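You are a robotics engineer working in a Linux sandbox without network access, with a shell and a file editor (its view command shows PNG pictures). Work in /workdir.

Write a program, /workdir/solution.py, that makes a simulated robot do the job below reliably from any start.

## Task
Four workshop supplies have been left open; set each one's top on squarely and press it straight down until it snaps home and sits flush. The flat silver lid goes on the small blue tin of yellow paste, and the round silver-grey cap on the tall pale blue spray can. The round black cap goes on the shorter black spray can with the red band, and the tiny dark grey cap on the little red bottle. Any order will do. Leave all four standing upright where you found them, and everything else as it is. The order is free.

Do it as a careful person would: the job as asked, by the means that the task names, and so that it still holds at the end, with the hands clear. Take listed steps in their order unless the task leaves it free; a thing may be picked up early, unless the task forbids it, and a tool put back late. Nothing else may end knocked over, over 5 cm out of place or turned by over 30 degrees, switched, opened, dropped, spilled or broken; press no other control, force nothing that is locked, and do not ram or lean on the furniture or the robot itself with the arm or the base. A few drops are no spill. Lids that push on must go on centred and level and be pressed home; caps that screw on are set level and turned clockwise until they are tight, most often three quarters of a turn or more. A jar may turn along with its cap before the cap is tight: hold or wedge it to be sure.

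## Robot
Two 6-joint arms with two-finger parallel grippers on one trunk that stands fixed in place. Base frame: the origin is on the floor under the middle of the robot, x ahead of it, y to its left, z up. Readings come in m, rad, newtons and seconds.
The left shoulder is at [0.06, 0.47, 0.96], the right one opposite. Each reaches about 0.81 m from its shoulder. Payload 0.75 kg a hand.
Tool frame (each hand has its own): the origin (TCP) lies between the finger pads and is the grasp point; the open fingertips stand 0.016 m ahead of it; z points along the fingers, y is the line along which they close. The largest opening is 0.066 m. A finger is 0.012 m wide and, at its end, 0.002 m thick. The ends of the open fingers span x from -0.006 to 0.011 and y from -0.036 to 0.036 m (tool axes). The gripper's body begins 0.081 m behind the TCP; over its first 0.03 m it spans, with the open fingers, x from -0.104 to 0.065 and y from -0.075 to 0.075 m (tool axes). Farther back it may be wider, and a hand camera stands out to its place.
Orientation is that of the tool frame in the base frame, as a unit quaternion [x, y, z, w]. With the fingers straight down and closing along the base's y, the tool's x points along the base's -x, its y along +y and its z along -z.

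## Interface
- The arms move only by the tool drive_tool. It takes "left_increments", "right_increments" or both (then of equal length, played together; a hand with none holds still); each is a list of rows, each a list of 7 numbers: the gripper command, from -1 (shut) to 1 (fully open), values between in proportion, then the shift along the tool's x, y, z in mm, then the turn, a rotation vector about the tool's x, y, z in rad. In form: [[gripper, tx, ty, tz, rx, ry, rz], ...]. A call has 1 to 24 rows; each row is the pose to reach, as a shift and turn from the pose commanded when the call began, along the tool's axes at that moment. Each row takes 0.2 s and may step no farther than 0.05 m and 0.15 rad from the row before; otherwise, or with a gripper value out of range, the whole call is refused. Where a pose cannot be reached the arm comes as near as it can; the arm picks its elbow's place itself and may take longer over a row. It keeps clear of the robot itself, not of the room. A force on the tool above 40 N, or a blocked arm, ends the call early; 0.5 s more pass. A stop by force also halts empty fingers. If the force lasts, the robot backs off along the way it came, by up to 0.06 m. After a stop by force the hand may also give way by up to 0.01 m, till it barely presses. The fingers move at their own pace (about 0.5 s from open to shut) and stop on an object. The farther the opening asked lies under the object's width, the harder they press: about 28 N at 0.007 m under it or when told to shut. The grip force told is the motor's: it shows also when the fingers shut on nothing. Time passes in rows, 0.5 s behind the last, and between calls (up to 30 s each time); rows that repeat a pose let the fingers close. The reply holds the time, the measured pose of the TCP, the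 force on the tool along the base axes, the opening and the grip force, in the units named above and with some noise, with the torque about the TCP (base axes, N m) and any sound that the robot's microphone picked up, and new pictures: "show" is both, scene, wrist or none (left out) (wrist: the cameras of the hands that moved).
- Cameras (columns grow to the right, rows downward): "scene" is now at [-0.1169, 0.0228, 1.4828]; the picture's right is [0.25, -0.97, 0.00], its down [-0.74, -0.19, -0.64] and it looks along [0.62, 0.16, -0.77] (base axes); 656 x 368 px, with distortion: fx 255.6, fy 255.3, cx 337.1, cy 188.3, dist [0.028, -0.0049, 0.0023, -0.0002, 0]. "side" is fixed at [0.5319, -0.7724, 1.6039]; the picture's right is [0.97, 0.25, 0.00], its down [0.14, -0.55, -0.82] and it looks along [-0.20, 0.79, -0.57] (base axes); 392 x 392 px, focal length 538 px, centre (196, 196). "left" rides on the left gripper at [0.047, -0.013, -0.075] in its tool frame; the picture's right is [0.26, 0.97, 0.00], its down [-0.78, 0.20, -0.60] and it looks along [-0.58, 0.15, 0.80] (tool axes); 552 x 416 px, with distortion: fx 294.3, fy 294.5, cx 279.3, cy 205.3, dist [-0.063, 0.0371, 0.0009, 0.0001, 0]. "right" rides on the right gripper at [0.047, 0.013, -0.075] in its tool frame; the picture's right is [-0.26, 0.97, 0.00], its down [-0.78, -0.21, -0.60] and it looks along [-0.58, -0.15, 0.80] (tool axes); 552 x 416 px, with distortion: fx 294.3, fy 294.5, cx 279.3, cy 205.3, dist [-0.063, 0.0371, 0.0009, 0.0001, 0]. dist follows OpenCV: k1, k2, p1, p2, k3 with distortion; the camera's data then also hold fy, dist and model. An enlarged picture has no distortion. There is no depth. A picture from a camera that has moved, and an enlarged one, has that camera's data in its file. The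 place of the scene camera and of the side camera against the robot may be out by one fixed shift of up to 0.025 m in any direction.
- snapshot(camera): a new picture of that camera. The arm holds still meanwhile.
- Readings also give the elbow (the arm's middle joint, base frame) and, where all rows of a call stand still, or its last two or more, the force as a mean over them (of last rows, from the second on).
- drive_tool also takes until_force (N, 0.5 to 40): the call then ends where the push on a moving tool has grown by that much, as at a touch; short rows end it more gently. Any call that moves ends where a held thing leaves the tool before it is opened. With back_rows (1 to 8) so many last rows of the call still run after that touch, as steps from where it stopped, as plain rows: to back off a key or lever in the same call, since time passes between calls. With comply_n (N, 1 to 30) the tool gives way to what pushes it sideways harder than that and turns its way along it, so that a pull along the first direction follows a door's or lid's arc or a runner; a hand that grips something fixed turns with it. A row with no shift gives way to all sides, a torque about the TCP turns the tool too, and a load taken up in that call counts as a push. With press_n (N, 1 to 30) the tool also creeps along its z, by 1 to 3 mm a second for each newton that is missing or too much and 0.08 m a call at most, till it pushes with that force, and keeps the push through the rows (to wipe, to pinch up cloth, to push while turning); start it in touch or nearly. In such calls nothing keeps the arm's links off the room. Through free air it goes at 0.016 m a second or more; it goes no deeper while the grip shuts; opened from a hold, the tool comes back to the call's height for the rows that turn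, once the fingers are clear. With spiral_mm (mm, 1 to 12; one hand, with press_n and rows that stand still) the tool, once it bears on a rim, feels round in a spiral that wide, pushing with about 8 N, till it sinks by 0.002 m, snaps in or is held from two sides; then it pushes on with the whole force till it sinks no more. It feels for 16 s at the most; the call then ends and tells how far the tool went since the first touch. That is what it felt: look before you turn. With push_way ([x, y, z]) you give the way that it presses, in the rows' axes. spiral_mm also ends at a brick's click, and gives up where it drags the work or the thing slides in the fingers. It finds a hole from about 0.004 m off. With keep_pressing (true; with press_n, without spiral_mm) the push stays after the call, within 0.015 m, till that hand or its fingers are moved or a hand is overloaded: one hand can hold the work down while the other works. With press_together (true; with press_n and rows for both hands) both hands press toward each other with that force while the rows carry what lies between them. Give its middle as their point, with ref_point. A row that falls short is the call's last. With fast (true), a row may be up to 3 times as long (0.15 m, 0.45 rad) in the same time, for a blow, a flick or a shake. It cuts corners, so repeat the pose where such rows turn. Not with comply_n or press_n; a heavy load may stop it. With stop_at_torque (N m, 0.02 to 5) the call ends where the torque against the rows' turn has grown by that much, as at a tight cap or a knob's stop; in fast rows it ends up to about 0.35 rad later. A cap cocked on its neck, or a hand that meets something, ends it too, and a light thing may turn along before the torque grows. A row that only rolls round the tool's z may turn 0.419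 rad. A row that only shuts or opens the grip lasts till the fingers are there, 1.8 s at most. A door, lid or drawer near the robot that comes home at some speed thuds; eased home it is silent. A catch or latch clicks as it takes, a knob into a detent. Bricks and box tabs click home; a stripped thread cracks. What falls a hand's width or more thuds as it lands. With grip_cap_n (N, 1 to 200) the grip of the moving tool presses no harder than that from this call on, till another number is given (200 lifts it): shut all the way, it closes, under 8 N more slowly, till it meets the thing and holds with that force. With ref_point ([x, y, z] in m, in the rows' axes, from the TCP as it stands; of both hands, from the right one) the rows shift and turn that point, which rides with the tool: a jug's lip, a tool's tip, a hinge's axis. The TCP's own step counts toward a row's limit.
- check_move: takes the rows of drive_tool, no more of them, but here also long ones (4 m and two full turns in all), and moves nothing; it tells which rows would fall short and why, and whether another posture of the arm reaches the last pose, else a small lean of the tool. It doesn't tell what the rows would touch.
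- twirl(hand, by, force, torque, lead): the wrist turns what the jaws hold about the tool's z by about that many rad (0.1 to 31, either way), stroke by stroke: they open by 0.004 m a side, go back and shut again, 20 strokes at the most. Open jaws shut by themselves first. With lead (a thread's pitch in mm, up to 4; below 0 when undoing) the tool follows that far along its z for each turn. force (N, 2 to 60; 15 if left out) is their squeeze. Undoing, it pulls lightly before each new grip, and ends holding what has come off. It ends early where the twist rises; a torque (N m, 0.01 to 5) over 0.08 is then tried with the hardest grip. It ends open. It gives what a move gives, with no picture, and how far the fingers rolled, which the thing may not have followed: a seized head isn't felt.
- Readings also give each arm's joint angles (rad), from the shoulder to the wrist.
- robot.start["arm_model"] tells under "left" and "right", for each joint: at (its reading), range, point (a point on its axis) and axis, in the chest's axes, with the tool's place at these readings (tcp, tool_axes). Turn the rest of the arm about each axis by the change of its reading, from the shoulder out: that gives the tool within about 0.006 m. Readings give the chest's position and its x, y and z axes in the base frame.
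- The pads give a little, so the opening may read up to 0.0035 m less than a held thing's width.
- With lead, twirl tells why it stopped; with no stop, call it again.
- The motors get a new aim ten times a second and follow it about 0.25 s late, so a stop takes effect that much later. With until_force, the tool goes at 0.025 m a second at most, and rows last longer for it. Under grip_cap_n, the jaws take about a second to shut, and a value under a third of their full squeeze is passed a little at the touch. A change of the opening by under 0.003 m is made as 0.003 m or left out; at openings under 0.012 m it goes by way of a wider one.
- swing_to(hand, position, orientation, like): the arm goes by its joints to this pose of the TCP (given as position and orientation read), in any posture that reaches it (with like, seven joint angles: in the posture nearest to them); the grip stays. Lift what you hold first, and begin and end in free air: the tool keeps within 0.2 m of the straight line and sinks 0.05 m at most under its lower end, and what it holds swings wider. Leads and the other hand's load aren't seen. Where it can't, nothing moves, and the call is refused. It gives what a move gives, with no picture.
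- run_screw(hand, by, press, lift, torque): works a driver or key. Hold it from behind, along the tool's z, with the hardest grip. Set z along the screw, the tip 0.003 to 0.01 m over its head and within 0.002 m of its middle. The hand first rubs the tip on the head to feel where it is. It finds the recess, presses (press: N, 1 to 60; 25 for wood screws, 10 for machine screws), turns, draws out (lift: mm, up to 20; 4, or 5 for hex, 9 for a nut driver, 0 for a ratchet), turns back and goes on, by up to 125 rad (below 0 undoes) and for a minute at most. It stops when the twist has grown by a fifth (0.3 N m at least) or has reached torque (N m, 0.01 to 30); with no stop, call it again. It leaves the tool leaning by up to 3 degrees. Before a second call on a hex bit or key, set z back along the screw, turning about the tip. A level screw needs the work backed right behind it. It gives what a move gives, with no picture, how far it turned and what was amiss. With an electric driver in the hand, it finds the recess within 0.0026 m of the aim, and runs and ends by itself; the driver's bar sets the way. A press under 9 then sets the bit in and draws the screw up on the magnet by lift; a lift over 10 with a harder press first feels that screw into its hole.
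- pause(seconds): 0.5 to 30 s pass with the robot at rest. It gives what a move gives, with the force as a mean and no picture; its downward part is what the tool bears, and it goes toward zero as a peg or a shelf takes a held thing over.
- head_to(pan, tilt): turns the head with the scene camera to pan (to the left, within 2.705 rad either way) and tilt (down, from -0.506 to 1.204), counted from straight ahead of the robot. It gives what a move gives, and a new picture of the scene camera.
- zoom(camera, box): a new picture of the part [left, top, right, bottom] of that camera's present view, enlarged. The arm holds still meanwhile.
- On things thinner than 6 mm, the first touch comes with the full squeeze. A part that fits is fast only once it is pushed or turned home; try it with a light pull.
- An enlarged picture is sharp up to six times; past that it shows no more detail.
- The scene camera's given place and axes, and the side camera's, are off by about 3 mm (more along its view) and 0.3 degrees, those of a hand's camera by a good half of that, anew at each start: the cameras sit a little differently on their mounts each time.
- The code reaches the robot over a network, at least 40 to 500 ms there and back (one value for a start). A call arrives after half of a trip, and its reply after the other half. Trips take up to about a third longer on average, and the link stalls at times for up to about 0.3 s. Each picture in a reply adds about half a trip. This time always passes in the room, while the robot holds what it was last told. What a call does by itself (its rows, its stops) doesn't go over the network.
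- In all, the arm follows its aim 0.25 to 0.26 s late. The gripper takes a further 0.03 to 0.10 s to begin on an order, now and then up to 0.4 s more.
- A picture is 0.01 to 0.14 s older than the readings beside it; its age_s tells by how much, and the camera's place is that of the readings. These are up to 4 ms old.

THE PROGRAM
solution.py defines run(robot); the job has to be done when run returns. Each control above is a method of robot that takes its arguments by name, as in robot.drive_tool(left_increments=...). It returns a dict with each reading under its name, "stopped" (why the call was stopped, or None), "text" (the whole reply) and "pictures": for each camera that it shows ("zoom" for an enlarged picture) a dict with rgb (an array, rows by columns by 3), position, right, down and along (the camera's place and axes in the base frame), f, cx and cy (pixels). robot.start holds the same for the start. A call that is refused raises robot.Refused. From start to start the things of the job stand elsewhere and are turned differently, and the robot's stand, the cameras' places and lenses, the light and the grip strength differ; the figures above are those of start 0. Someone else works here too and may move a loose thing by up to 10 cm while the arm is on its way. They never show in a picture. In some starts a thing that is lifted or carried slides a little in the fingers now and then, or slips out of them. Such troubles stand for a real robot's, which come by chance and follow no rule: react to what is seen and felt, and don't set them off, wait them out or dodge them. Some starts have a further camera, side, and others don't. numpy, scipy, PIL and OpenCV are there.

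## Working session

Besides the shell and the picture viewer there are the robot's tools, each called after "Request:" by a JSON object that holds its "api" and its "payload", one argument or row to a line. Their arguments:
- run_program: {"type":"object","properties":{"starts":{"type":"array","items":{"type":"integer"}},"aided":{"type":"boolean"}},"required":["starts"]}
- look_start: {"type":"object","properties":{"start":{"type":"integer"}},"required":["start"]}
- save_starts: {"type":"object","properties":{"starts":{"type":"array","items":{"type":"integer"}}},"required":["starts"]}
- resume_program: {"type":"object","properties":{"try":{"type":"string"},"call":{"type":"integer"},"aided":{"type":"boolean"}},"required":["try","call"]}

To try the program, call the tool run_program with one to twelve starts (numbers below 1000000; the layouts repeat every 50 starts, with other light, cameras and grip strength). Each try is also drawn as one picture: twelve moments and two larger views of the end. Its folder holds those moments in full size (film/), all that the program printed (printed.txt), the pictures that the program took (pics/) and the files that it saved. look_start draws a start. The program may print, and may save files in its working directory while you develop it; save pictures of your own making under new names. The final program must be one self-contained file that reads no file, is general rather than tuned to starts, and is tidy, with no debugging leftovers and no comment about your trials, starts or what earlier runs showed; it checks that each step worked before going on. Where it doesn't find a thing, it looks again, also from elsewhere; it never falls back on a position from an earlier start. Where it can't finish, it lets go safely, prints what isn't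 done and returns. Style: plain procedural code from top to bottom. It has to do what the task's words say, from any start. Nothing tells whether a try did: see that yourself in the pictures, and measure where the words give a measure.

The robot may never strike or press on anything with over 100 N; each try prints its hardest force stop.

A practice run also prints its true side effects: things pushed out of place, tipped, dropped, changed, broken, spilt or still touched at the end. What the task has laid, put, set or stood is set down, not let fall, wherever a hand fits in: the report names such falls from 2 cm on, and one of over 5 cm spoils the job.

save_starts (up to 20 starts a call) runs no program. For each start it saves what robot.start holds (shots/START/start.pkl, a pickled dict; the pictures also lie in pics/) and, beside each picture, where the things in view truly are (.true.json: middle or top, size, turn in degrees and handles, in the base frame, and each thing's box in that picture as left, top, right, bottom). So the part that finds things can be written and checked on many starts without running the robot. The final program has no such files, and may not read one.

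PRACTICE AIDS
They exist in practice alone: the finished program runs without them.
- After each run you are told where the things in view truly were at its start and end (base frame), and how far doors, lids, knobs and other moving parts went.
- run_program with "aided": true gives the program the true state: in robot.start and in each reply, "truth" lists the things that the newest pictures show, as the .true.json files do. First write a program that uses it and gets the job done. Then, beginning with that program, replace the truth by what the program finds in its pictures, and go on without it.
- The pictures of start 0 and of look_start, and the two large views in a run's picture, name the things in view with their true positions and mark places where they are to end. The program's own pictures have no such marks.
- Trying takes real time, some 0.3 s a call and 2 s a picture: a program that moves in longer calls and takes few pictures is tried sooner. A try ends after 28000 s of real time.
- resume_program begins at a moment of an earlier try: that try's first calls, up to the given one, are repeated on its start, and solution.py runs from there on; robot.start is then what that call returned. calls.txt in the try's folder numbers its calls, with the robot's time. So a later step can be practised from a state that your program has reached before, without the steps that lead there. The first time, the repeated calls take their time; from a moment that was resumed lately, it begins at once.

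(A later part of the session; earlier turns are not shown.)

View /workdir/v/a.png

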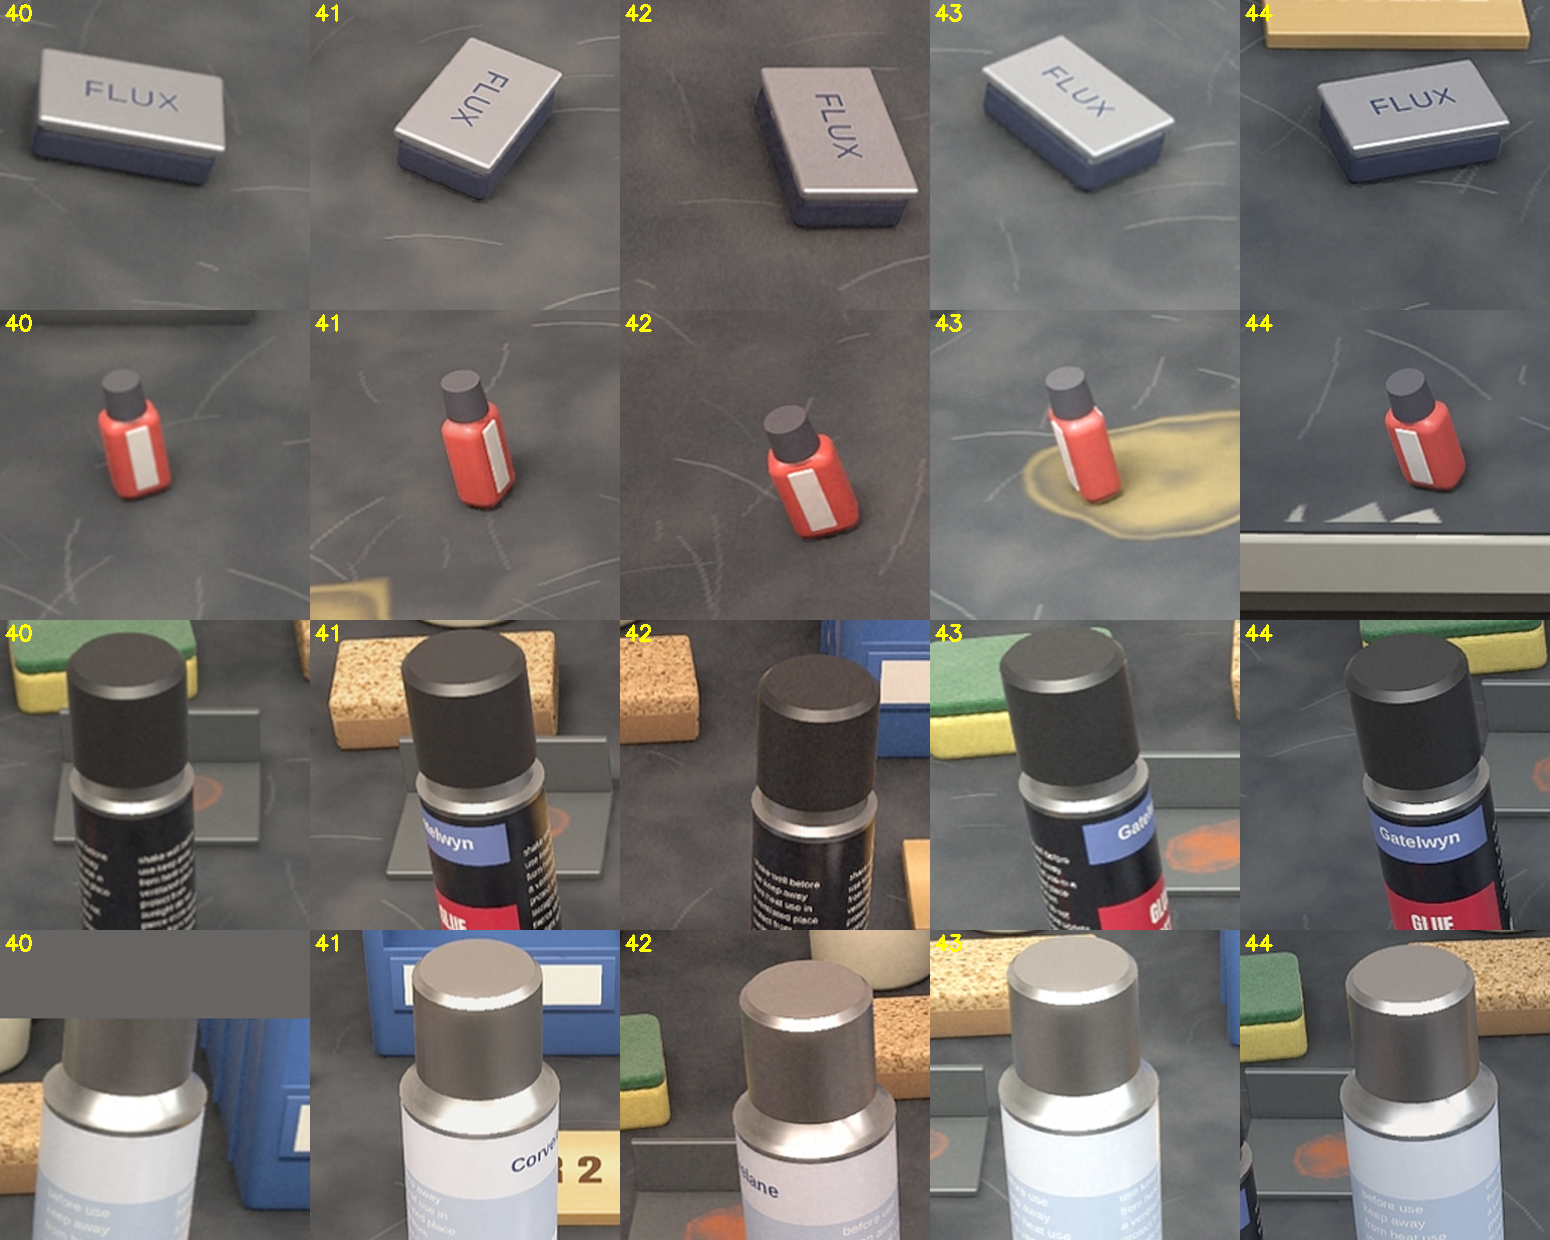

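View /workdir/v/b.png

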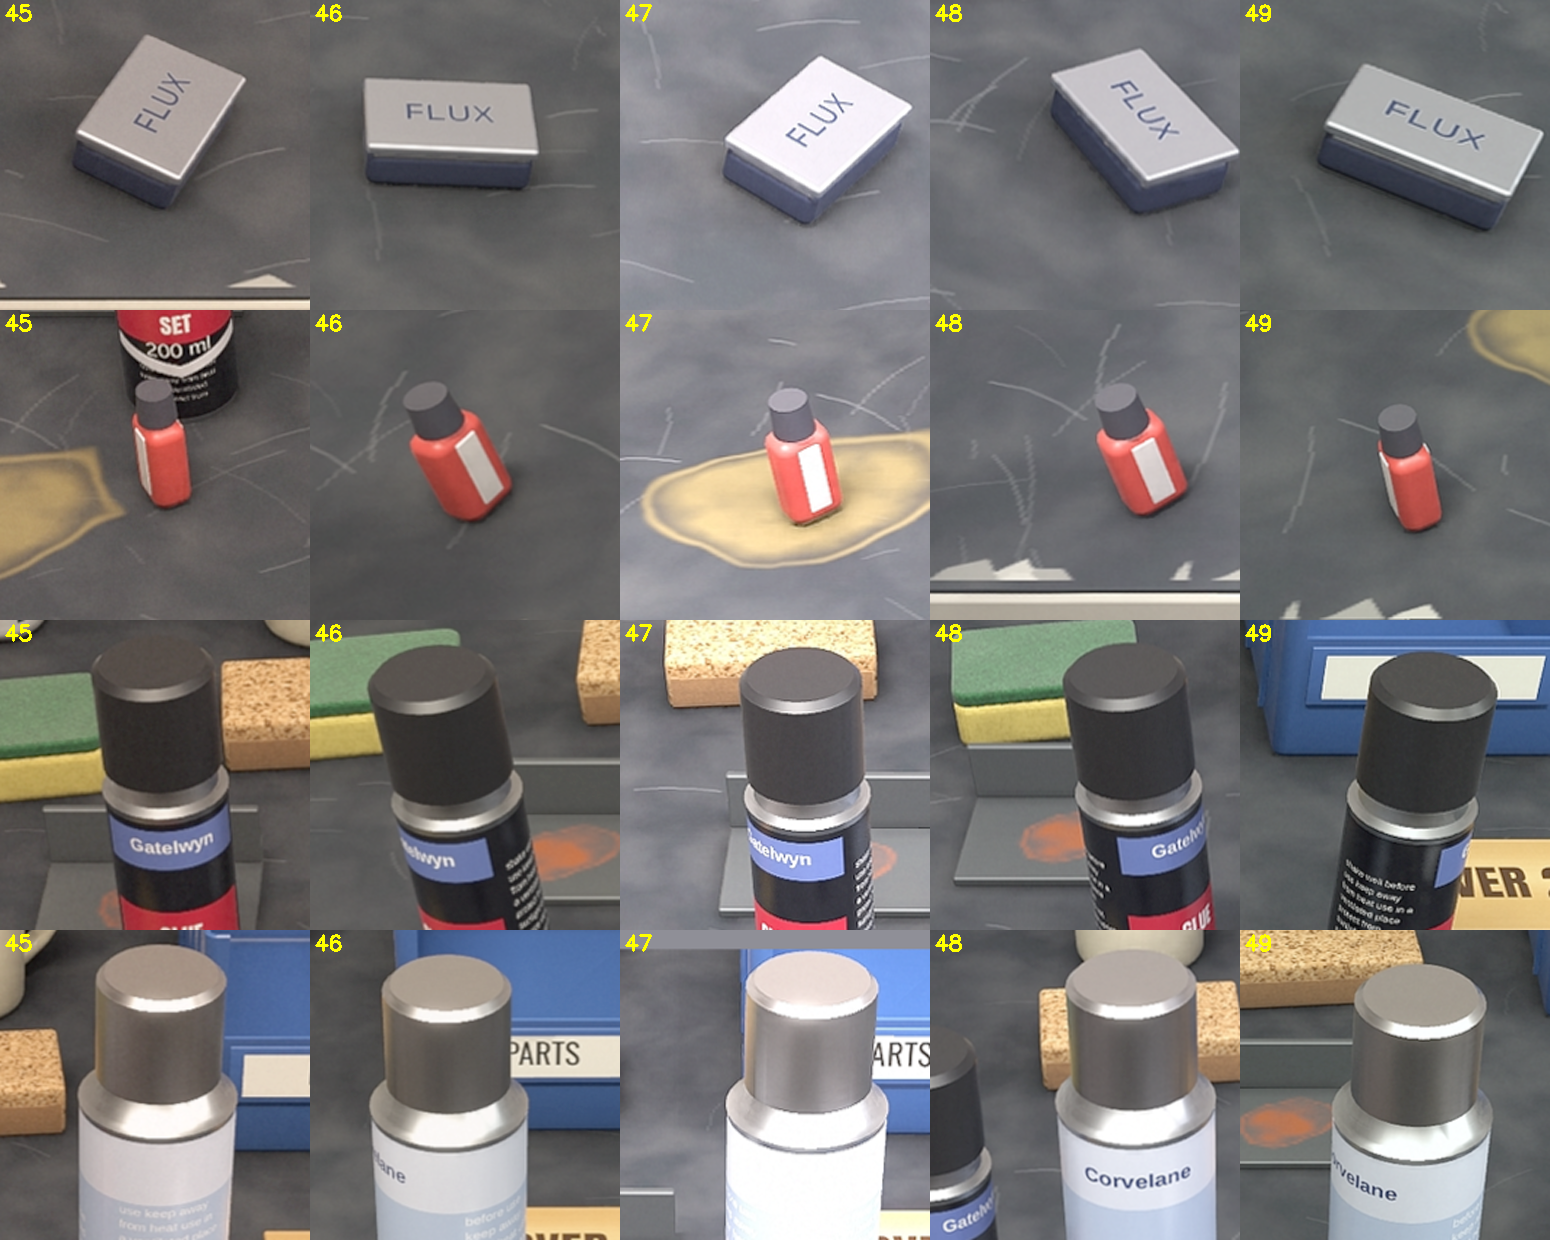

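```bash
cd /workdir && cat runs/039_start47/printed.txt; wc -l runs/039_start47/calls.txt; grep -n -i "stop" runs/039_start47/calls.txt | cut -c1-260 | head -30; head -5 runs/039_start47/calls.txt | cut -c1-300; wc -l solution.py
```

```text
Trouble: the right arm was stopped: stopped in row 3 (right hand): the force on the tool passed its limit at 40 N (the readings are from after the stop); the commanded pose is now the measured one
Trouble: the right arm was stopped: stopped in row 3 (right hand): the force on the tool passed its limit at 40 N (the readings are from after the stop); the commanded pose is now the measured one
Trouble: the right arm was stopped: stopped in row 4 (right hand): the force on the tool passed its limit at 40 N (the readings are from after the stop); the commanded pose is now the measured one
Trouble: the right arm was stopped: stopped in row 3 (right hand): the force on the tool passed its limit at 40 N (the readings are from after the stop); the commanded pose is now the measured one
Trouble: the right arm was stopped: stopped in row 3 (right hand): the force on the tool passed its limit at 40 N (the readings are from after the stop); the commanded pose is now the measured one
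Trouble: the right arm was stopped: stopped in row 3 (right hand): the force on the tool passed its limit at 40 N (the readings are from after the stop); the commanded pose is now the measured one
Trouble: the right arm was stopped: stopped in row 3 (right hand): the force on the tool passed its limit at 40 N (the readings are from after the stop); the commanded pose is now the measured one
Trouble: the right arm was stopped: stopped in row 3 (right hand): the force on the tool passed its limit at 40 N (the readings are from after the stop); the commanded pose is now the measured one
The lid is fast on the tin.
The tiny cap is fast on the bottle.
The black cap is fast on the black can.
The silver cap is fast on the blue can.
853 runs/039_start47/calls.txt
1 5.2 s drive_tool
2 6.7 s drive_tool
3 7.9 s head_to
4 8.2 s zoom
5 8.5 s zoom
1685 solution.py
```

View /workdir/runs/039_start47/film.png

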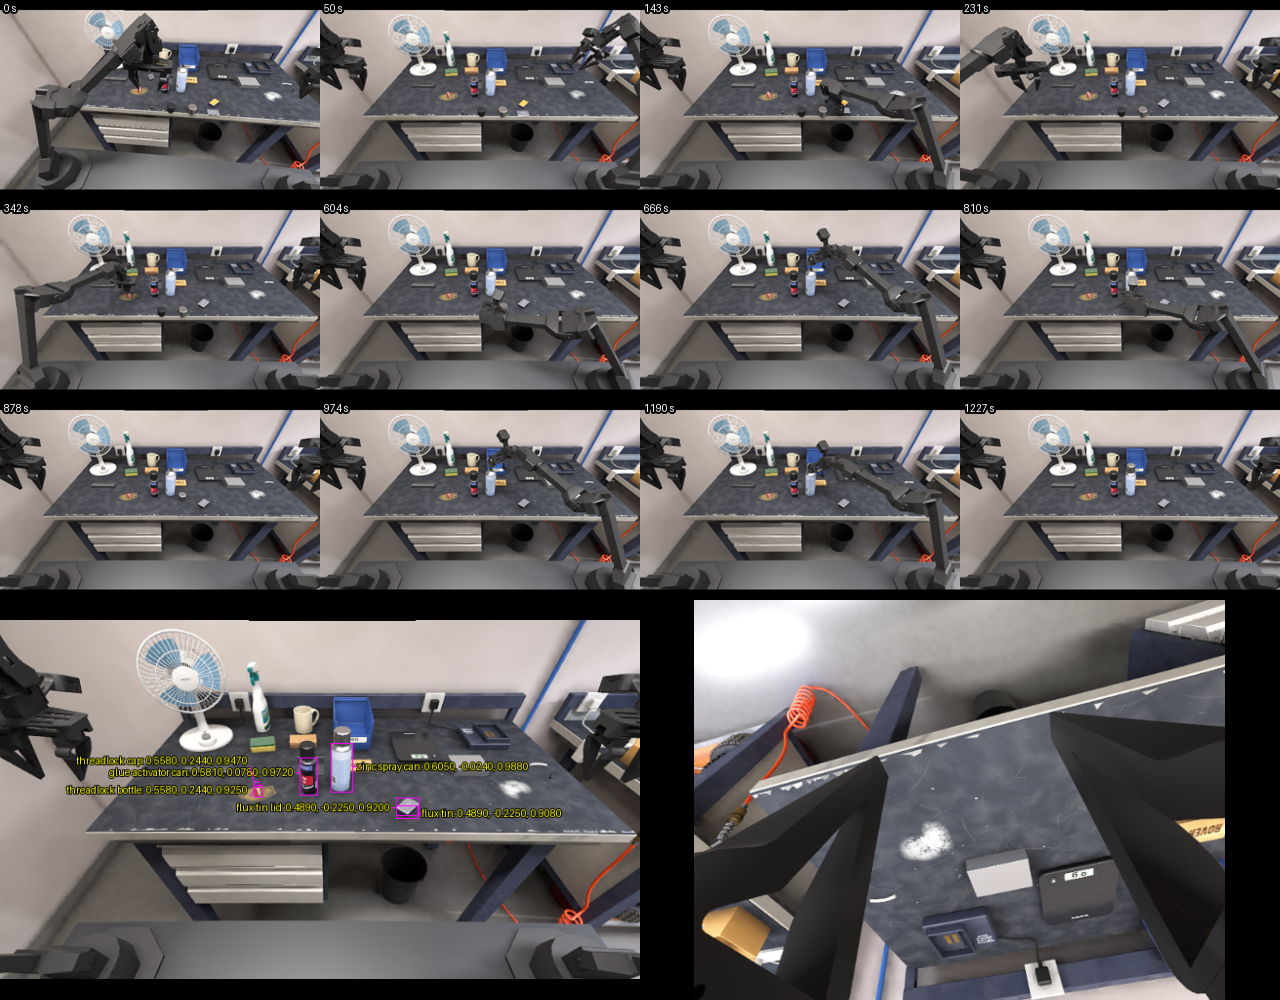

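```bash
cd /workdir && wc -l src/*; cat src/p5*; 
```

```text
  214 src/p1_geom.py
  195 src/p2_calib.py
  137 src/p3_shapes.py
  195 src/p4_find.py
  170 src/p5_motion.py
  287 src/p6_plan.py
  327 src/p7_hand.py
  201 src/p8_main.py
 1726 total


# ---------------------------------------------------------------- moving the arms

FULL_GAP = 0.066
TRAIL = np.array([0.002, 0.0, 0.005, 0.0025, 0.003, 0.0015])  # rad by which friction holds each joint back
SHOULDER_TRAIL = 0.0055  # the same for a rising shoulder, for each N m that it bears
SLACK = np.array([0, 1.0, 0, 0, 0, 0])  # the ways at which the command lies on the joints
REVERSING_COST = np.array([2.0, 4.0, 2.0, 1.0, 1.0, 1.0])


class Trouble(Exception):
    """A step did not work."""


def listen(job, reply):
    """A snap means that the top in work has gone home."""
    if job.top and "snap" in (reply.get("heard") or ""):
        job.top.done = True
    if reply.get("heard") or reply.get("stopped"): log('   EVENT', reply.get("time_s"), reply.get("heard"), reply.get("stopped"))  #dev
    return reply


def note(job, reply):
    """Take in the readings of a reply."""
    for arm in job.arms.values():
        arm.read = pose(Rotation.from_quat(reply[arm.name + "_orientation"]).as_matrix(), reply[arm.name + "_position"])
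        arm.q = inverse(arm, arm.read)
        arm.gap = reply[arm.name + "_finger_gap"]
        arm.force = np.array(reply.get(arm.name + "_mean force", reply[arm.name + "_force"]))
    job.reply = reply  #dev
    return listen(job, reply)


def trail(arm, q, way):
    """How far the command lies from joints that last moved the given way."""
    lead = TRAIL * way
    lead[1] = SHOULDER_TRAIL * weight_torques(arm, q)[1] * (way[1] - 1) / 2
    return lead


def play(job, arm, aims, **options):
    """Send commanded joint angles as rows; returns the last reply, or raises Trouble where the robot stops them."""
    for first in range(0, len(aims), 24):
        batch = aims[first:first + 24]
        steps = inv(forward(arm, arm.aim)) @ np.array([forward(arm, aim) for aim in batch])
        rows = np.c_[np.full(len(batch), 2 * arm.opening / FULL_GAP - 1), steps[:, :3, 3] / MM, turn_vector(steps[:, :3, :3])]
        reply = note(job, job.robot.drive_tool(**{arm.name + "_increments": rows.tolist()}, **options))
        arm.aim = batch[-1]
        if reply["stopped"]:
            arm.aim, arm.way = arm.q, SLACK
            raise Trouble("the %s arm was stopped: %s" % (arm.name, reply["stopped"]))
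    return reply


def spaced(arm, first, last, pace):
    """Rows from one command to another, none longer than pace (m) or turning too fast."""
    _, _, axes, tips = links(arm, np.linspace(first, last, 21))
    turns = norm(turn_vector(axes[1:] @ np.swapaxes(axes[:-1], 1, 2)), axis=1)
    count = 20 * max(norm(np.diff(tips, axis=0), axis=1).max() / pace, turns.max() / 0.1)
    return list(np.linspace(first, last, int(max(count, np.abs(last - first).max() / 0.15)) + 2)[1:])


def travel(job, arm, path, pace=0.025):
    """Move through joint angles, taking up each joint's friction first where it turns round."""
    aims, q = [arm.aim], arm.q
    for goal in path:
        way = np.where(np.abs(goal - q) > 1e-6, np.sign(goal - q), arm.way)
        if np.any(way != arm.way):
            aims += spaced(arm, aims[-1], aims[-1] + trail(arm, q, way) - trail(arm, q, arm.way), 0.04)
        aims += spaced(arm, aims[-1], aims[-1] + goal - q + trail(arm, goal, way) - trail(arm, q, way), pace)
        q, arm.way = goal, way
    play(job, arm, aims[1:] + aims[-1:])


def set_fingers(job, arm, opening, force=200):
    arm.opening = min(opening, FULL_GAP)
    play(job, arm, [arm.aim] * 8, grip_cap_n=force)


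def correction(job, arm, tool, tolerance):
    """The joint changes worth making toward a tool frame; friction makes small ones unsure, so few are used."""
    goal = joints_for(job, arm, tool)
    weighted = jacobian(arm, goal) / tolerance[:, None]
    miss, best, least = weighted @ (goal - arm.q), None, np.inf
    for used in itertools.product((False, True), repeat=6):
        used, change = np.array(used), np.zeros(6)
        change[used] = np.linalg.lstsq(weighted[:, used], miss, rcond=None)[0]
        cost = (np.sum((weighted @ change - miss) ** 2) + np.sum((change - goal + arm.q) ** 2) / 0.03 ** 2
                + np.where(change * arm.way < 0, REVERSING_COST, 0.5) @ used)
        if cost < least:
            best, least = change, cost
    return best


def settle(job, arm, tool, tolerance, tries=8):
    """Bring the tool to a frame close by, to within about the tolerance on each of the six axes."""
    for _ in range(tries):
        change = correction(job, arm, tool, tolerance)
        if not change.any():
            break
        q0, w0, l0 = arm.q, arm.way, arm.aim - arm.q  #dev
        travel(job, arm, [arm.q + change], 0.006)
        MOVES.write(' '.join('%.5f' % x for x in np.r_[arm.name == 'left', q0, w0, l0, change, arm.q - q0, arm.aim - arm.q]) + '\n'); MOVES.flush()  #dev


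def hand_frame(place, heading, pitch, roll=0.0):
    """A tool frame whose fingers lean from straight down by pitch toward heading, with the camera behind."""
    return pose(turn(UP * heading) @ turn((0, np.pi - pitch, 0)) @ turn((roll, 0, 0)), place)


def parked(arm):
    return inverse(arm, hand_frame((0.28, arm.shoulder[1], 1.2), 0, 0))


# ---------------------------------------------------------------- taking pictures

SURVEY_FOCUS = 1400.0  # px
# Places, headings, pitches and rolls from which the left hand looks at the bench, well above the cans.
VIEWS = ((0.40, 0.36, 1.17, -0.9, -0.1, 0.0), (0.48, 0.42, 1.17, -0.1, 0.1, 0.4), (0.32, 0.38, 1.16, -0.2, -0.1, -0.4),
         (0.46, 0.30, 1.18, -1.5, 0.6, 0.0), (0.36, 0.10, 1.18, -0.3, 0.5, 0.0))


def tagged(picture, arm):
    """The picture with its centre counted from the middle of the first pixel, and the state of its arm."""
    state = dict(q=arm.q, read=arm.read, gap=arm.gap) if arm else {}
    return dict(picture, cx=picture["cx"] - 0.5, cy=picture["cy"] - 0.5, arm=arm, **state)


def enlarged(job, picture, middle, factor):
    size = np.array(picture["rgb"].shape[1::-1])
    half = size / factor / 2
    middle = np.clip(middle, half, size - half)
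    box = np.round(np.r_[middle - half, middle + half]).astype(int).tolist()
    camera = picture["arm"].name if picture["arm"] else "scene"
    return tagged(listen(job, job.robot.zoom(camera=camera, box=box))["pictures"]["zoom"], picture["arm"])


def take_survey(job):
    """One sharp picture of the whole work area from the head."""
    picture = tagged(note(job, job.robot.head_to(pan=0.0, tilt=0.75))["pictures"]["scene"], None)
    camera, factor = given_camera(picture), SURVEY_FOCUS / picture["f"]
    return stitched([enlarged(job, picture, project(picture, camera, placed(camera, np.array([u, v, 1]))), factor)
                     for v in (0.09, -0.16) for u in (-0.66, -0.22, 0.22, 0.66)])


def hand_picture(job, arm):
    """A new picture from a hand's camera, which also refines the calibration."""
    picture = tagged(play(job, arm, [arm.aim], show="wrist")["pictures"][arm.name], arm)
    picture["calibrated"] = calibrate(job, picture)
    return picture


def viewpoints(arm):
    side = np.sign(arm.shoulder[1])
    return [inverse(arm, hand_frame((x, side * y, z), side * heading, pitch, side * roll))
            for x, y, z, heading, pitch, roll in VIEWS]


def calibrate_arm(job, arm):
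    """Show the bench to a hand's camera in several postures; the arm is ready for work if it is recognised."""
    good = 0
    for q in viewpoints(arm):
        travel(job, arm, [q])
        picture = hand_picture(job, arm)
        seat_camera(job, picture)
        good += picture["calibrated"]
    log('  calibrated', good)  #dev
    travel(job, arm, [parked(arm)])
    arm.ready = good >= 2
```

```bash
cd /workdir && cat src/p7*
```

```text
# ---------------------------------------------------------------- close work

PAD_GIVE = 0.4 * MM
OVERRUN = 3.5 * MM  # how far below its seat a top is pushed at most
CARRYING_GRIP = 8  # N; a harder grip squashes the thin caps
HELD_SPREAD = np.array([2 * MM, 1 * MM, 2 * MM, 1.5 * DEG, 4 * DEG, 1.5 * DEG])
SWELL_SPREAD = np.array([0.008, 0.015])
CLEAR_VIEW = 0.55  # share of a can's edges that must agree for its place to count as seen
SURE_VIEW = 0.65  # the same for the small things, and for a can to need no second look
CLOSE_SPREAD = np.array([5 * MM, 5 * MM, 1 * MM, 0.3 * DEG, 0.3 * DEG, 5 * DEG])
ROUGH = np.array([1.2 * MM] * 3 + [1 * DEG] * 3)
CENTRING = np.array([0.5 * MM, 0.5 * MM, 1.2 * MM] + [0.6 * DEG] * 3)
LOWERING = np.array([1.2 * MM, 1.2 * MM, 0.4 * MM] + [1.2 * DEG] * 3)
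PRESSING = np.array([0.5 * MM, 0.5 * MM, 0.4 * MM] + [0.7 * DEG] * 3)


def corners(thing):
    return placed(thing.frame, np.vstack([part.points for part in parts_at(thing, thing.frame)]))


def close_up(job, picture, points):
    """The part of a hand's picture that shows the points, enlarged where that pays."""
    pixels = np.clip(project(picture, true_camera(job, picture), points), 0, picture["rgb"].shape[1::-1])
    low, high = pixels.min(0), pixels.max(0)
    factor = min(np.min(picture["rgb"].shape[1::-1] / (high - low + 30)), 3)
    return enlarged(job, picture, (low + high) / 2, factor) if factor > 1.3 else picture


def locate(job, picture, thing, reach=0.0, least=0.4, loose=False):
    """Refine the place of a standing thing, which may be off by reach; returns the share of edges that agree.

    Where the hand's own height is unsure, the thing's is left loose."""
    starts = [thing.frame if leans(thing.frame) or loose else standing(*thing.frame[:2, 3], yaw_of(thing.frame), thing.level)]
    if reach:
        shifts = grid(max(reach, loose * 4 * MM), 1 * MM, (1, 1, loose))
        scores = scan(job, picture, thing, starts[0], shifts, blockers_of(job, picture, thing))
        starts.append(shifted(starts[0], shifts[np.argmax(scores - 3 * norm(shifts, axis=1))]))
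    spread = CLOSE_SPREAD * (1, 1, 3 if loose else 1, 1, 1, 1)
    frame, support = max((fit_standing(job, picture, thing, start, spread) for start in starts), key=lambda found: found[1])
    job.dbg = '%.2f' % support, mmdeg(difference(frame, thing.frame))  #dev
    if support > least:
        thing.frame = frame
    return support


def fit_held(job, picture, top, in_hand):
    """How the top sits in the fingers, starting from a guess: (share of edges that agree, frame in the hand, swell)."""
    tool = picture_tool(picture, job.errors)
    swell = np.array([min((picture["gap"] + PAD_GIVE) / top.width - 1, 0) * top.soft, 0])

    def moved(change):
        return tool @ nudged(np.eye(4), change[:6]) @ in_hand @ swelling(top, swell + change[6:])

    spread = np.r_[HELD_SPREAD, SWELL_SPREAD * (top.soft or 0.01)]
    change, support = fit(job, picture, top, moved, spread, (12, 8, 5, 3, 2, 1.5, 1.5))
    return support, nudged(np.eye(4), change[:6]) @ in_hand, swell + change[6:]


def slid_guesses(job, picture, top):
    """The likeliest frames in the hand for a top that may have slid or swung between the fingers; a lid is told by its print."""
    tool, guesses = picture_tool(picture, job.errors), []
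    shifts = grid(14 * MM, (0.5 if top.prints else 1) * MM, (1, 0, 1))
    for swing, part in itertools.product(np.arange(-30, 31, 3 if top.prints else 10) * DEG, top.prints or [None]):
        in_hand = shifted(pose(turn((0, swing, 0)), (0, 0, 0)) @ shifted(top.in_hand, -TIP.mean(0)), TIP.mean(0))
        near = shifts[np.abs(shifts @ in_hand[:3, 2]) < top.height]
        frame = tool @ in_hand @ swelling(top, top.swell)
        scores = scan(job, picture, top, frame, near @ tool[:3, :3].T, blockers_of(job, picture, top), part and [part])
        guesses.append((scores.max(), shifted(in_hand, near[scores.argmax()])))
    return [in_hand for _, in_hand in sorted(guesses, key=lambda guess: -guess[0])[:6 if top.prints else 3]]


def holds(arm):
    return arm.held is not None and 0.75 * arm.held.width < arm.gap < arm.held.width + 4 * MM


def look_at_top(job, arm, top, reach=0.0):
    picture = hand_picture(job, arm)
    if reach:
        locate(job, picture, top, reach)
    close = close_up(job, picture, corners(top))
    support = locate(job, close, top)
    log(' look', draw(job, close, [top]), int(picture['calibrated']), *job.dbg, top.frame[:3, 3] / MM, tru(job, top.name))  #dev
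    if support < 0.5:
        top.disproved.append(top.frame[:3, 3])
        raise Trouble("the %s is not where it was" % top.name)


def look_at_held(job, arm, top, reach=0.0, needed=True):
    """Measure how the top sits in the fingers and, given a reach, where its base stands; returns how well the base shows."""
    picture = hand_picture(job, arm)
    if not holds(arm):
        log(' lost', draw(job, picture, []), arm.gap / MM, tru(job, top.name))  #dev
        raise Trouble("the %s is not in the fingers" % top.name)
    top.frame = true_tool(job, arm) @ top.in_hand
    points = corners(top)
    if reach:
        below = corners(top.base)
        points = np.vstack([points, below[below[:, 2] > BENCH + top.seat - 45 * MM]])
    close = close_up(job, picture, points)
    support, in_hand, swell = fit_held(job, close, top, top.in_hand)
    s0 = support  #dev
    if support < 0.9 * top.support:
        others = [fit_held(job, close, top, guess) for guess in slid_guesses(job, close if top.prints else picture, top)]
        support, in_hand, swell = max([(support + 0.03, in_hand, swell)] + others, key=lambda found: found[0])
    slip = mmdeg(difference(in_hand, top.in_hand)); job.dbg = ()  #dev
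    if support < 0.45:
        log(' unseen', draw(job, picture, [top]), s0, support, arm.gap / MM, tru(job, top.name))  #dev
        if needed:
            raise Trouble("the %s cannot be made out in the fingers" % top.name)
        return 0.0
    top.support, top.in_hand, top.swell, top.frame = support, in_hand, swell, true_tool(job, arm) @ in_hand
    least, loose = (CLEAR_VIEW, not picture["calibrated"]) if top.soft else (SURE_VIEW, False)
    seen = locate(job, close, top.base, reach, least, loose) if reach else 0.0
    log(' held', draw(job, close, [top, top.base] if reach else [top]), int(picture['calibrated']), s0, support, 'slip', slip, 'base', *job.dbg, 'REL', relative(top), 'sw', top.swell * 100, 'gap %.1f' % (arm.gap / MM), tru(job, top.name, top.base.name))  #dev
    return seen


def go(job, arm, goal):
    """Travel to a posture by a clear route, slowly at both of its ends."""
    vias = route(job, arm, goal)
    for k, via in enumerate(vias):
        if np.abs(via - arm.q).max() > 0.005:
            travel(job, arm, [via], 0.015 if k in (0, len(vias) - 1) else 0.025)


def slide(job, arm, tool, pace=0.008):
    """Move the tool along a straight line to a frame."""
    here = true_tool(job, arm)
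    change = difference(tool, here)
    shares = np.linspace(0, 1, int(norm(change[:3]) / 0.015) + 2)[1:]
    travel(job, arm, [joints_for(job, arm, nudged(here, change * share)) for share in shares], pace)


def rise(job, arm, height):
    slide(job, arm, shifted(true_tool(job, arm), UP * height))


def lowest_tip(tool, gap):
    return min(placed(tool, TIP + (0, side * gap / 2, 0))[:, 2].min() for side in (-1, 1))


def ease(job, arm):
    """Take the push off whatever the hand bears on."""
    aims = spaced(arm, arm.aim, arm.q + trail(arm, arm.q, arm.way), 0.02)
    play(job, arm, aims + aims[-1:])


def let_go(job, arm, top):
    arm.held, top.swell = None, np.zeros(2)
    set_fingers(job, arm, opening_for(top))
    rise(job, arm, top.height + 8 * MM)


def pick_up(job, top, plan):
    arm = plan.arm

    def over(height):
        return raised(top.frame, height, plan.turned) @ plan.grip

    arm.opening = opening_for(top)
    go(job, arm, joints_for(job, arm, over(top.height + 15 * MM)))
    log(' route', job.dbg)  #dev
    look_at_top(job, arm, top, 12 * MM)
    for height in (top.height - top.tip_height + 7 * MM, 4.5 * MM):
        slide(job, arm, over(height), 0.006)
        settle(job, arm, over(height), CENTRING)
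        look_at_top(job, arm, top)
    settle(job, arm, over(2 * MM), CENTRING, 3)
    settle(job, arm, over(0), LOWERING, 3)
    log(' off', mmdeg(difference(true_tool(job, arm), over(0))), 'F', arm.force)  #dev
    set_fingers(job, arm, 0, CARRYING_GRIP if top.height > 6 * MM else 200)
    top.in_hand = inv(true_tool(job, arm)) @ raised(top.frame, 0, plan.turned)
    top.in_hand[1, 3] = inv(plan.grip)[1, 3]
    arm.held, top.support, top.carried, top.pushed, top.disproved = top, 0.75, True, False, []
    look_at_held(job, arm, top)
    rise(job, arm, top.base.height + top.hover - top.level if top.level else 22 * MM)
    top.level = 0.0
    look_at_held(job, arm, top)


def lower_to(job, arm, top, spot):
    """Bring a held top straight down to a frame and leave it there."""
    tool = spot @ bench_grip(top, top.in_hand)
    for height in (8 * MM, 1 * MM):
        slide(job, arm, shifted(tool, UP * (height + max(BENCH + 1 * MM - lowest_tip(tool, arm.gap), 0))), 0.005)
    top.frame, top.level = spot, spot[2, 3] - BENCH
    let_go(job, arm, top)


def put_down(job, arm, top):
    spot = free_spot(job, arm, top, top.in_hand)[1]
    if spot is None:
        raise Trouble("there is no room to set the %s down" % top.name)
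    go(job, arm, joints_for(job, arm, shifted(spot, UP * 20 * MM) @ bench_grip(top, top.in_hand)))
    log(' route', job.dbg, 'spot', spot[:3, 3] / MM, yaw_of(spot) / DEG)  #dev
    look_at_held(job, arm, top, needed=False)
    lower_to(job, arm, top, spot)


def height_in(job, arm, over):
    """The height for which over(height) is where the tool stands."""
    return true_tool(job, arm)[2, 3] - over(0)[2, 3]


def press(job, arm, top, over):
    """Push straight down in small steps, keeping the top centred and level, until it snaps home or will not."""
    for _ in range(30):
        height = height_in(job, arm, over)
        log('   step', relative(top, true_tool(job, arm) @ top.in_hand), 'F', arm.force, 'lead', (arm.aim - arm.q) / MM, 'gap %.1f' % (arm.gap / MM))  #dev
        if (top.done or height < top.seat - OVERRUN or arm.force[2] > 30
                or lowest_tip(true_tool(job, arm), arm.gap) < BENCH + top.shoulder + 0.5 * MM):
            break
        travel(job, arm, [arm.q + correction(job, arm, over(height - 1.5 * MM), PRESSING)], 0.003)
    ease(job, arm)


def check_base(job, arm, top):
    """Make sure that the base still stands under the held top, by the hand's camera or else by the head's.

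    A base that neither shows is trusted where it has been found afresh at the same place, or is low and wholly hidden."""
    base = top.base
    expected, support = base.frame[:3, 3], look_at_held(job, arm, top, 4 * MM)
    if support < SURE_VIEW and (support or base.height > 20 * MM):
        seen = find(job, take_survey(job), base)
        log(' head', job.found[-1], base.frame[:3, 3] / MM)  #dev
        if norm(base.frame[:3, 3] - expected) > 8 * MM:
            raise Trouble("the %s has been moved" % base.name)
        if not seen and (base.doubted is None or norm(base.doubted - expected) > 8 * MM):
            base.doubted = expected
            raise Trouble("the %s does not show" % base.name)


def heed_lean(job, arm, top):
    """A cap that tips in the fingers has met its can off centre: the hand lies farther toward the lean than was thought."""
    lean, place = top.frame[:2, 2], arm.errors[15:17]
    if norm(lean) > 3 * DEG:
        job.errors[place] += 2.5 * MM * unit(lean)
        job.spread[place, place] += (2.5 * MM) ** 2
        log(' heeded', lean / DEG)  #dev


def put_on(job, arm, top):
    base = top.base
    _, turned, roll = plan_setting(job, arm, top, inv(top.in_hand))
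    log(' setting c%.1f h%.0f r%.0f' % (_, (turned + yaw_of(base.frame)) / DEG, roll / DEG))  #dev

    def over(height):
        return upright(base.frame, height, turned) @ hinged(roll, -np.sign(roll) * top.width / 2) @ inv(top.in_hand)

    def come_to(height):
        settle(job, arm, over(height_in(job, arm, over) - 1 * MM), ROUGH, 2)
        slide(job, arm, over(height), 0.005)
        settle(job, arm, over(height), CENTRING)

    go(job, arm, joints_for(job, arm, over(base.height + top.hover + 6 * MM)))
    log(' route', job.dbg)  #dev
    check_base(job, arm, top)
    for height in np.arange(base.height + top.hover, top.seat + 10 * MM, -12 * MM):
        come_to(height)
        look_at_held(job, arm, top, 2 * MM)
    if roll:
        come_to(top.seat + 2.5 * MM)
        log(' lay', relative(top, true_tool(job, arm) @ top.in_hand))  #dev
    for _ in range(0 if roll else 2):
        if not top.done:
            come_to(top.seat + 7 * MM)
            set_fingers(job, arm, 0)
            if look_at_held(job, arm, top, 2 * MM) < CLEAR_VIEW and top.soft:
                heed_lean(job, arm, top)
            if joints_for(job, arm, over(top.seat))[4] < 0.2:
                raise Trouble("the %s has turned too far in the fingers" % top.name)
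            settle(job, arm, over(top.seat + 6 * MM), CENTRING)
            press(job, arm, top, over)
    if not top.done and top.soft:
        look_at_held(job, arm, top)
        if leans(top.frame) or not top.seat - 1.5 * MM < top.frame[2, 3] - base.frame[2, 3] < top.seat + 3.5 * MM:
            raise Trouble("the %s does not go onto the %s" % (top.name, base.name))
    top.level, top.frame = top.seat, upright(base.frame, top.seat)
    let_go(job, arm, top)
    log(' end', draw(job, hand_picture(job, arm), [top, base]), top.done, tru(job, top.name, base.name))  #dev


def push_home(job, top, plan):
    """Press a top that lies loose on its base with the shut fingertips, if it lies centred."""
    arm, turned = plan.arm, yaw_of(top.frame) + plan.turned - yaw_of(top.base.frame)

    def over(height):
        return upright(top.base.frame, height, turned) @ plan.grip

    arm.opening, top.pushed = opening_for(top), True
    go(job, arm, joints_for(job, arm, over(top.seat + 25 * MM)))
    look_at_top(job, arm, top, 8 * MM)
    log(' lies', relative(top))  #dev
    if norm(top.frame[:2, 3] - top.base.frame[:2, 3]) > 3 * MM and np.isfinite(plan_step(job, top).cost):
        raise Trouble("the %s lies off centre" % top.name)
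    top.in_hand = inv(plan.grip)  #dev
    set_fingers(job, arm, 0)
    slide(job, arm, over(top.seat + 7 * MM), 0.005)
    settle(job, arm, over(top.seat + 7 * MM), CENTRING)
    press(job, arm, top, over)
    rise(job, arm, 25 * MM)
    log(' pushed', draw(job, hand_picture(job, arm), [top, top.base]), top.done, tru(job, top.name, top.base.name))  #dev


def shove(job, top, plan):
    """Push a lid along the bench by one of its ends, with the fingertips a little apart so that it runs straight."""
    arm = plan.arm

    def at(distance, height=0.0):
        return along(top, plan.turned, plan.shoving * distance, height) @ plan.grip

    arm.opening, hover = opening_for(top), top.frame[2, 3] - BENCH + top.base.height + 10 * MM
    go(job, arm, joints_for(job, arm, at(0, hover)))
    look_at_top(job, arm, top, 12 * MM)
    set_fingers(job, arm, SHOVE_GAP)
    for height in (hover, 6 * MM):
        slide(job, arm, at(SHOVE[0], height), 0.006)
        settle(job, arm, at(SHOVE[0], height), ROUGH, 3)
    for distance in SHOVE:
        slide(job, arm, at(distance), 0.004)
        log('   shove', 'F', arm.force, mmdeg(difference(true_tool(job, arm), at(distance))))  #dev
    slide(job, arm, at(SHOVE[-1] - 4 * MM, 8 * MM), 0.004)
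    rise(job, arm, 20 * MM)
    top.frame = along(top, plan.turned, plan.shoving * (SHOVE[-1] + SHOVE_REACH))
    log(' shoved', draw(job, hand_picture(job, arm), [top, top.base]), top.frame[:3, 3] / MM, tru(job, top.name, top.base.name))  #dev
```

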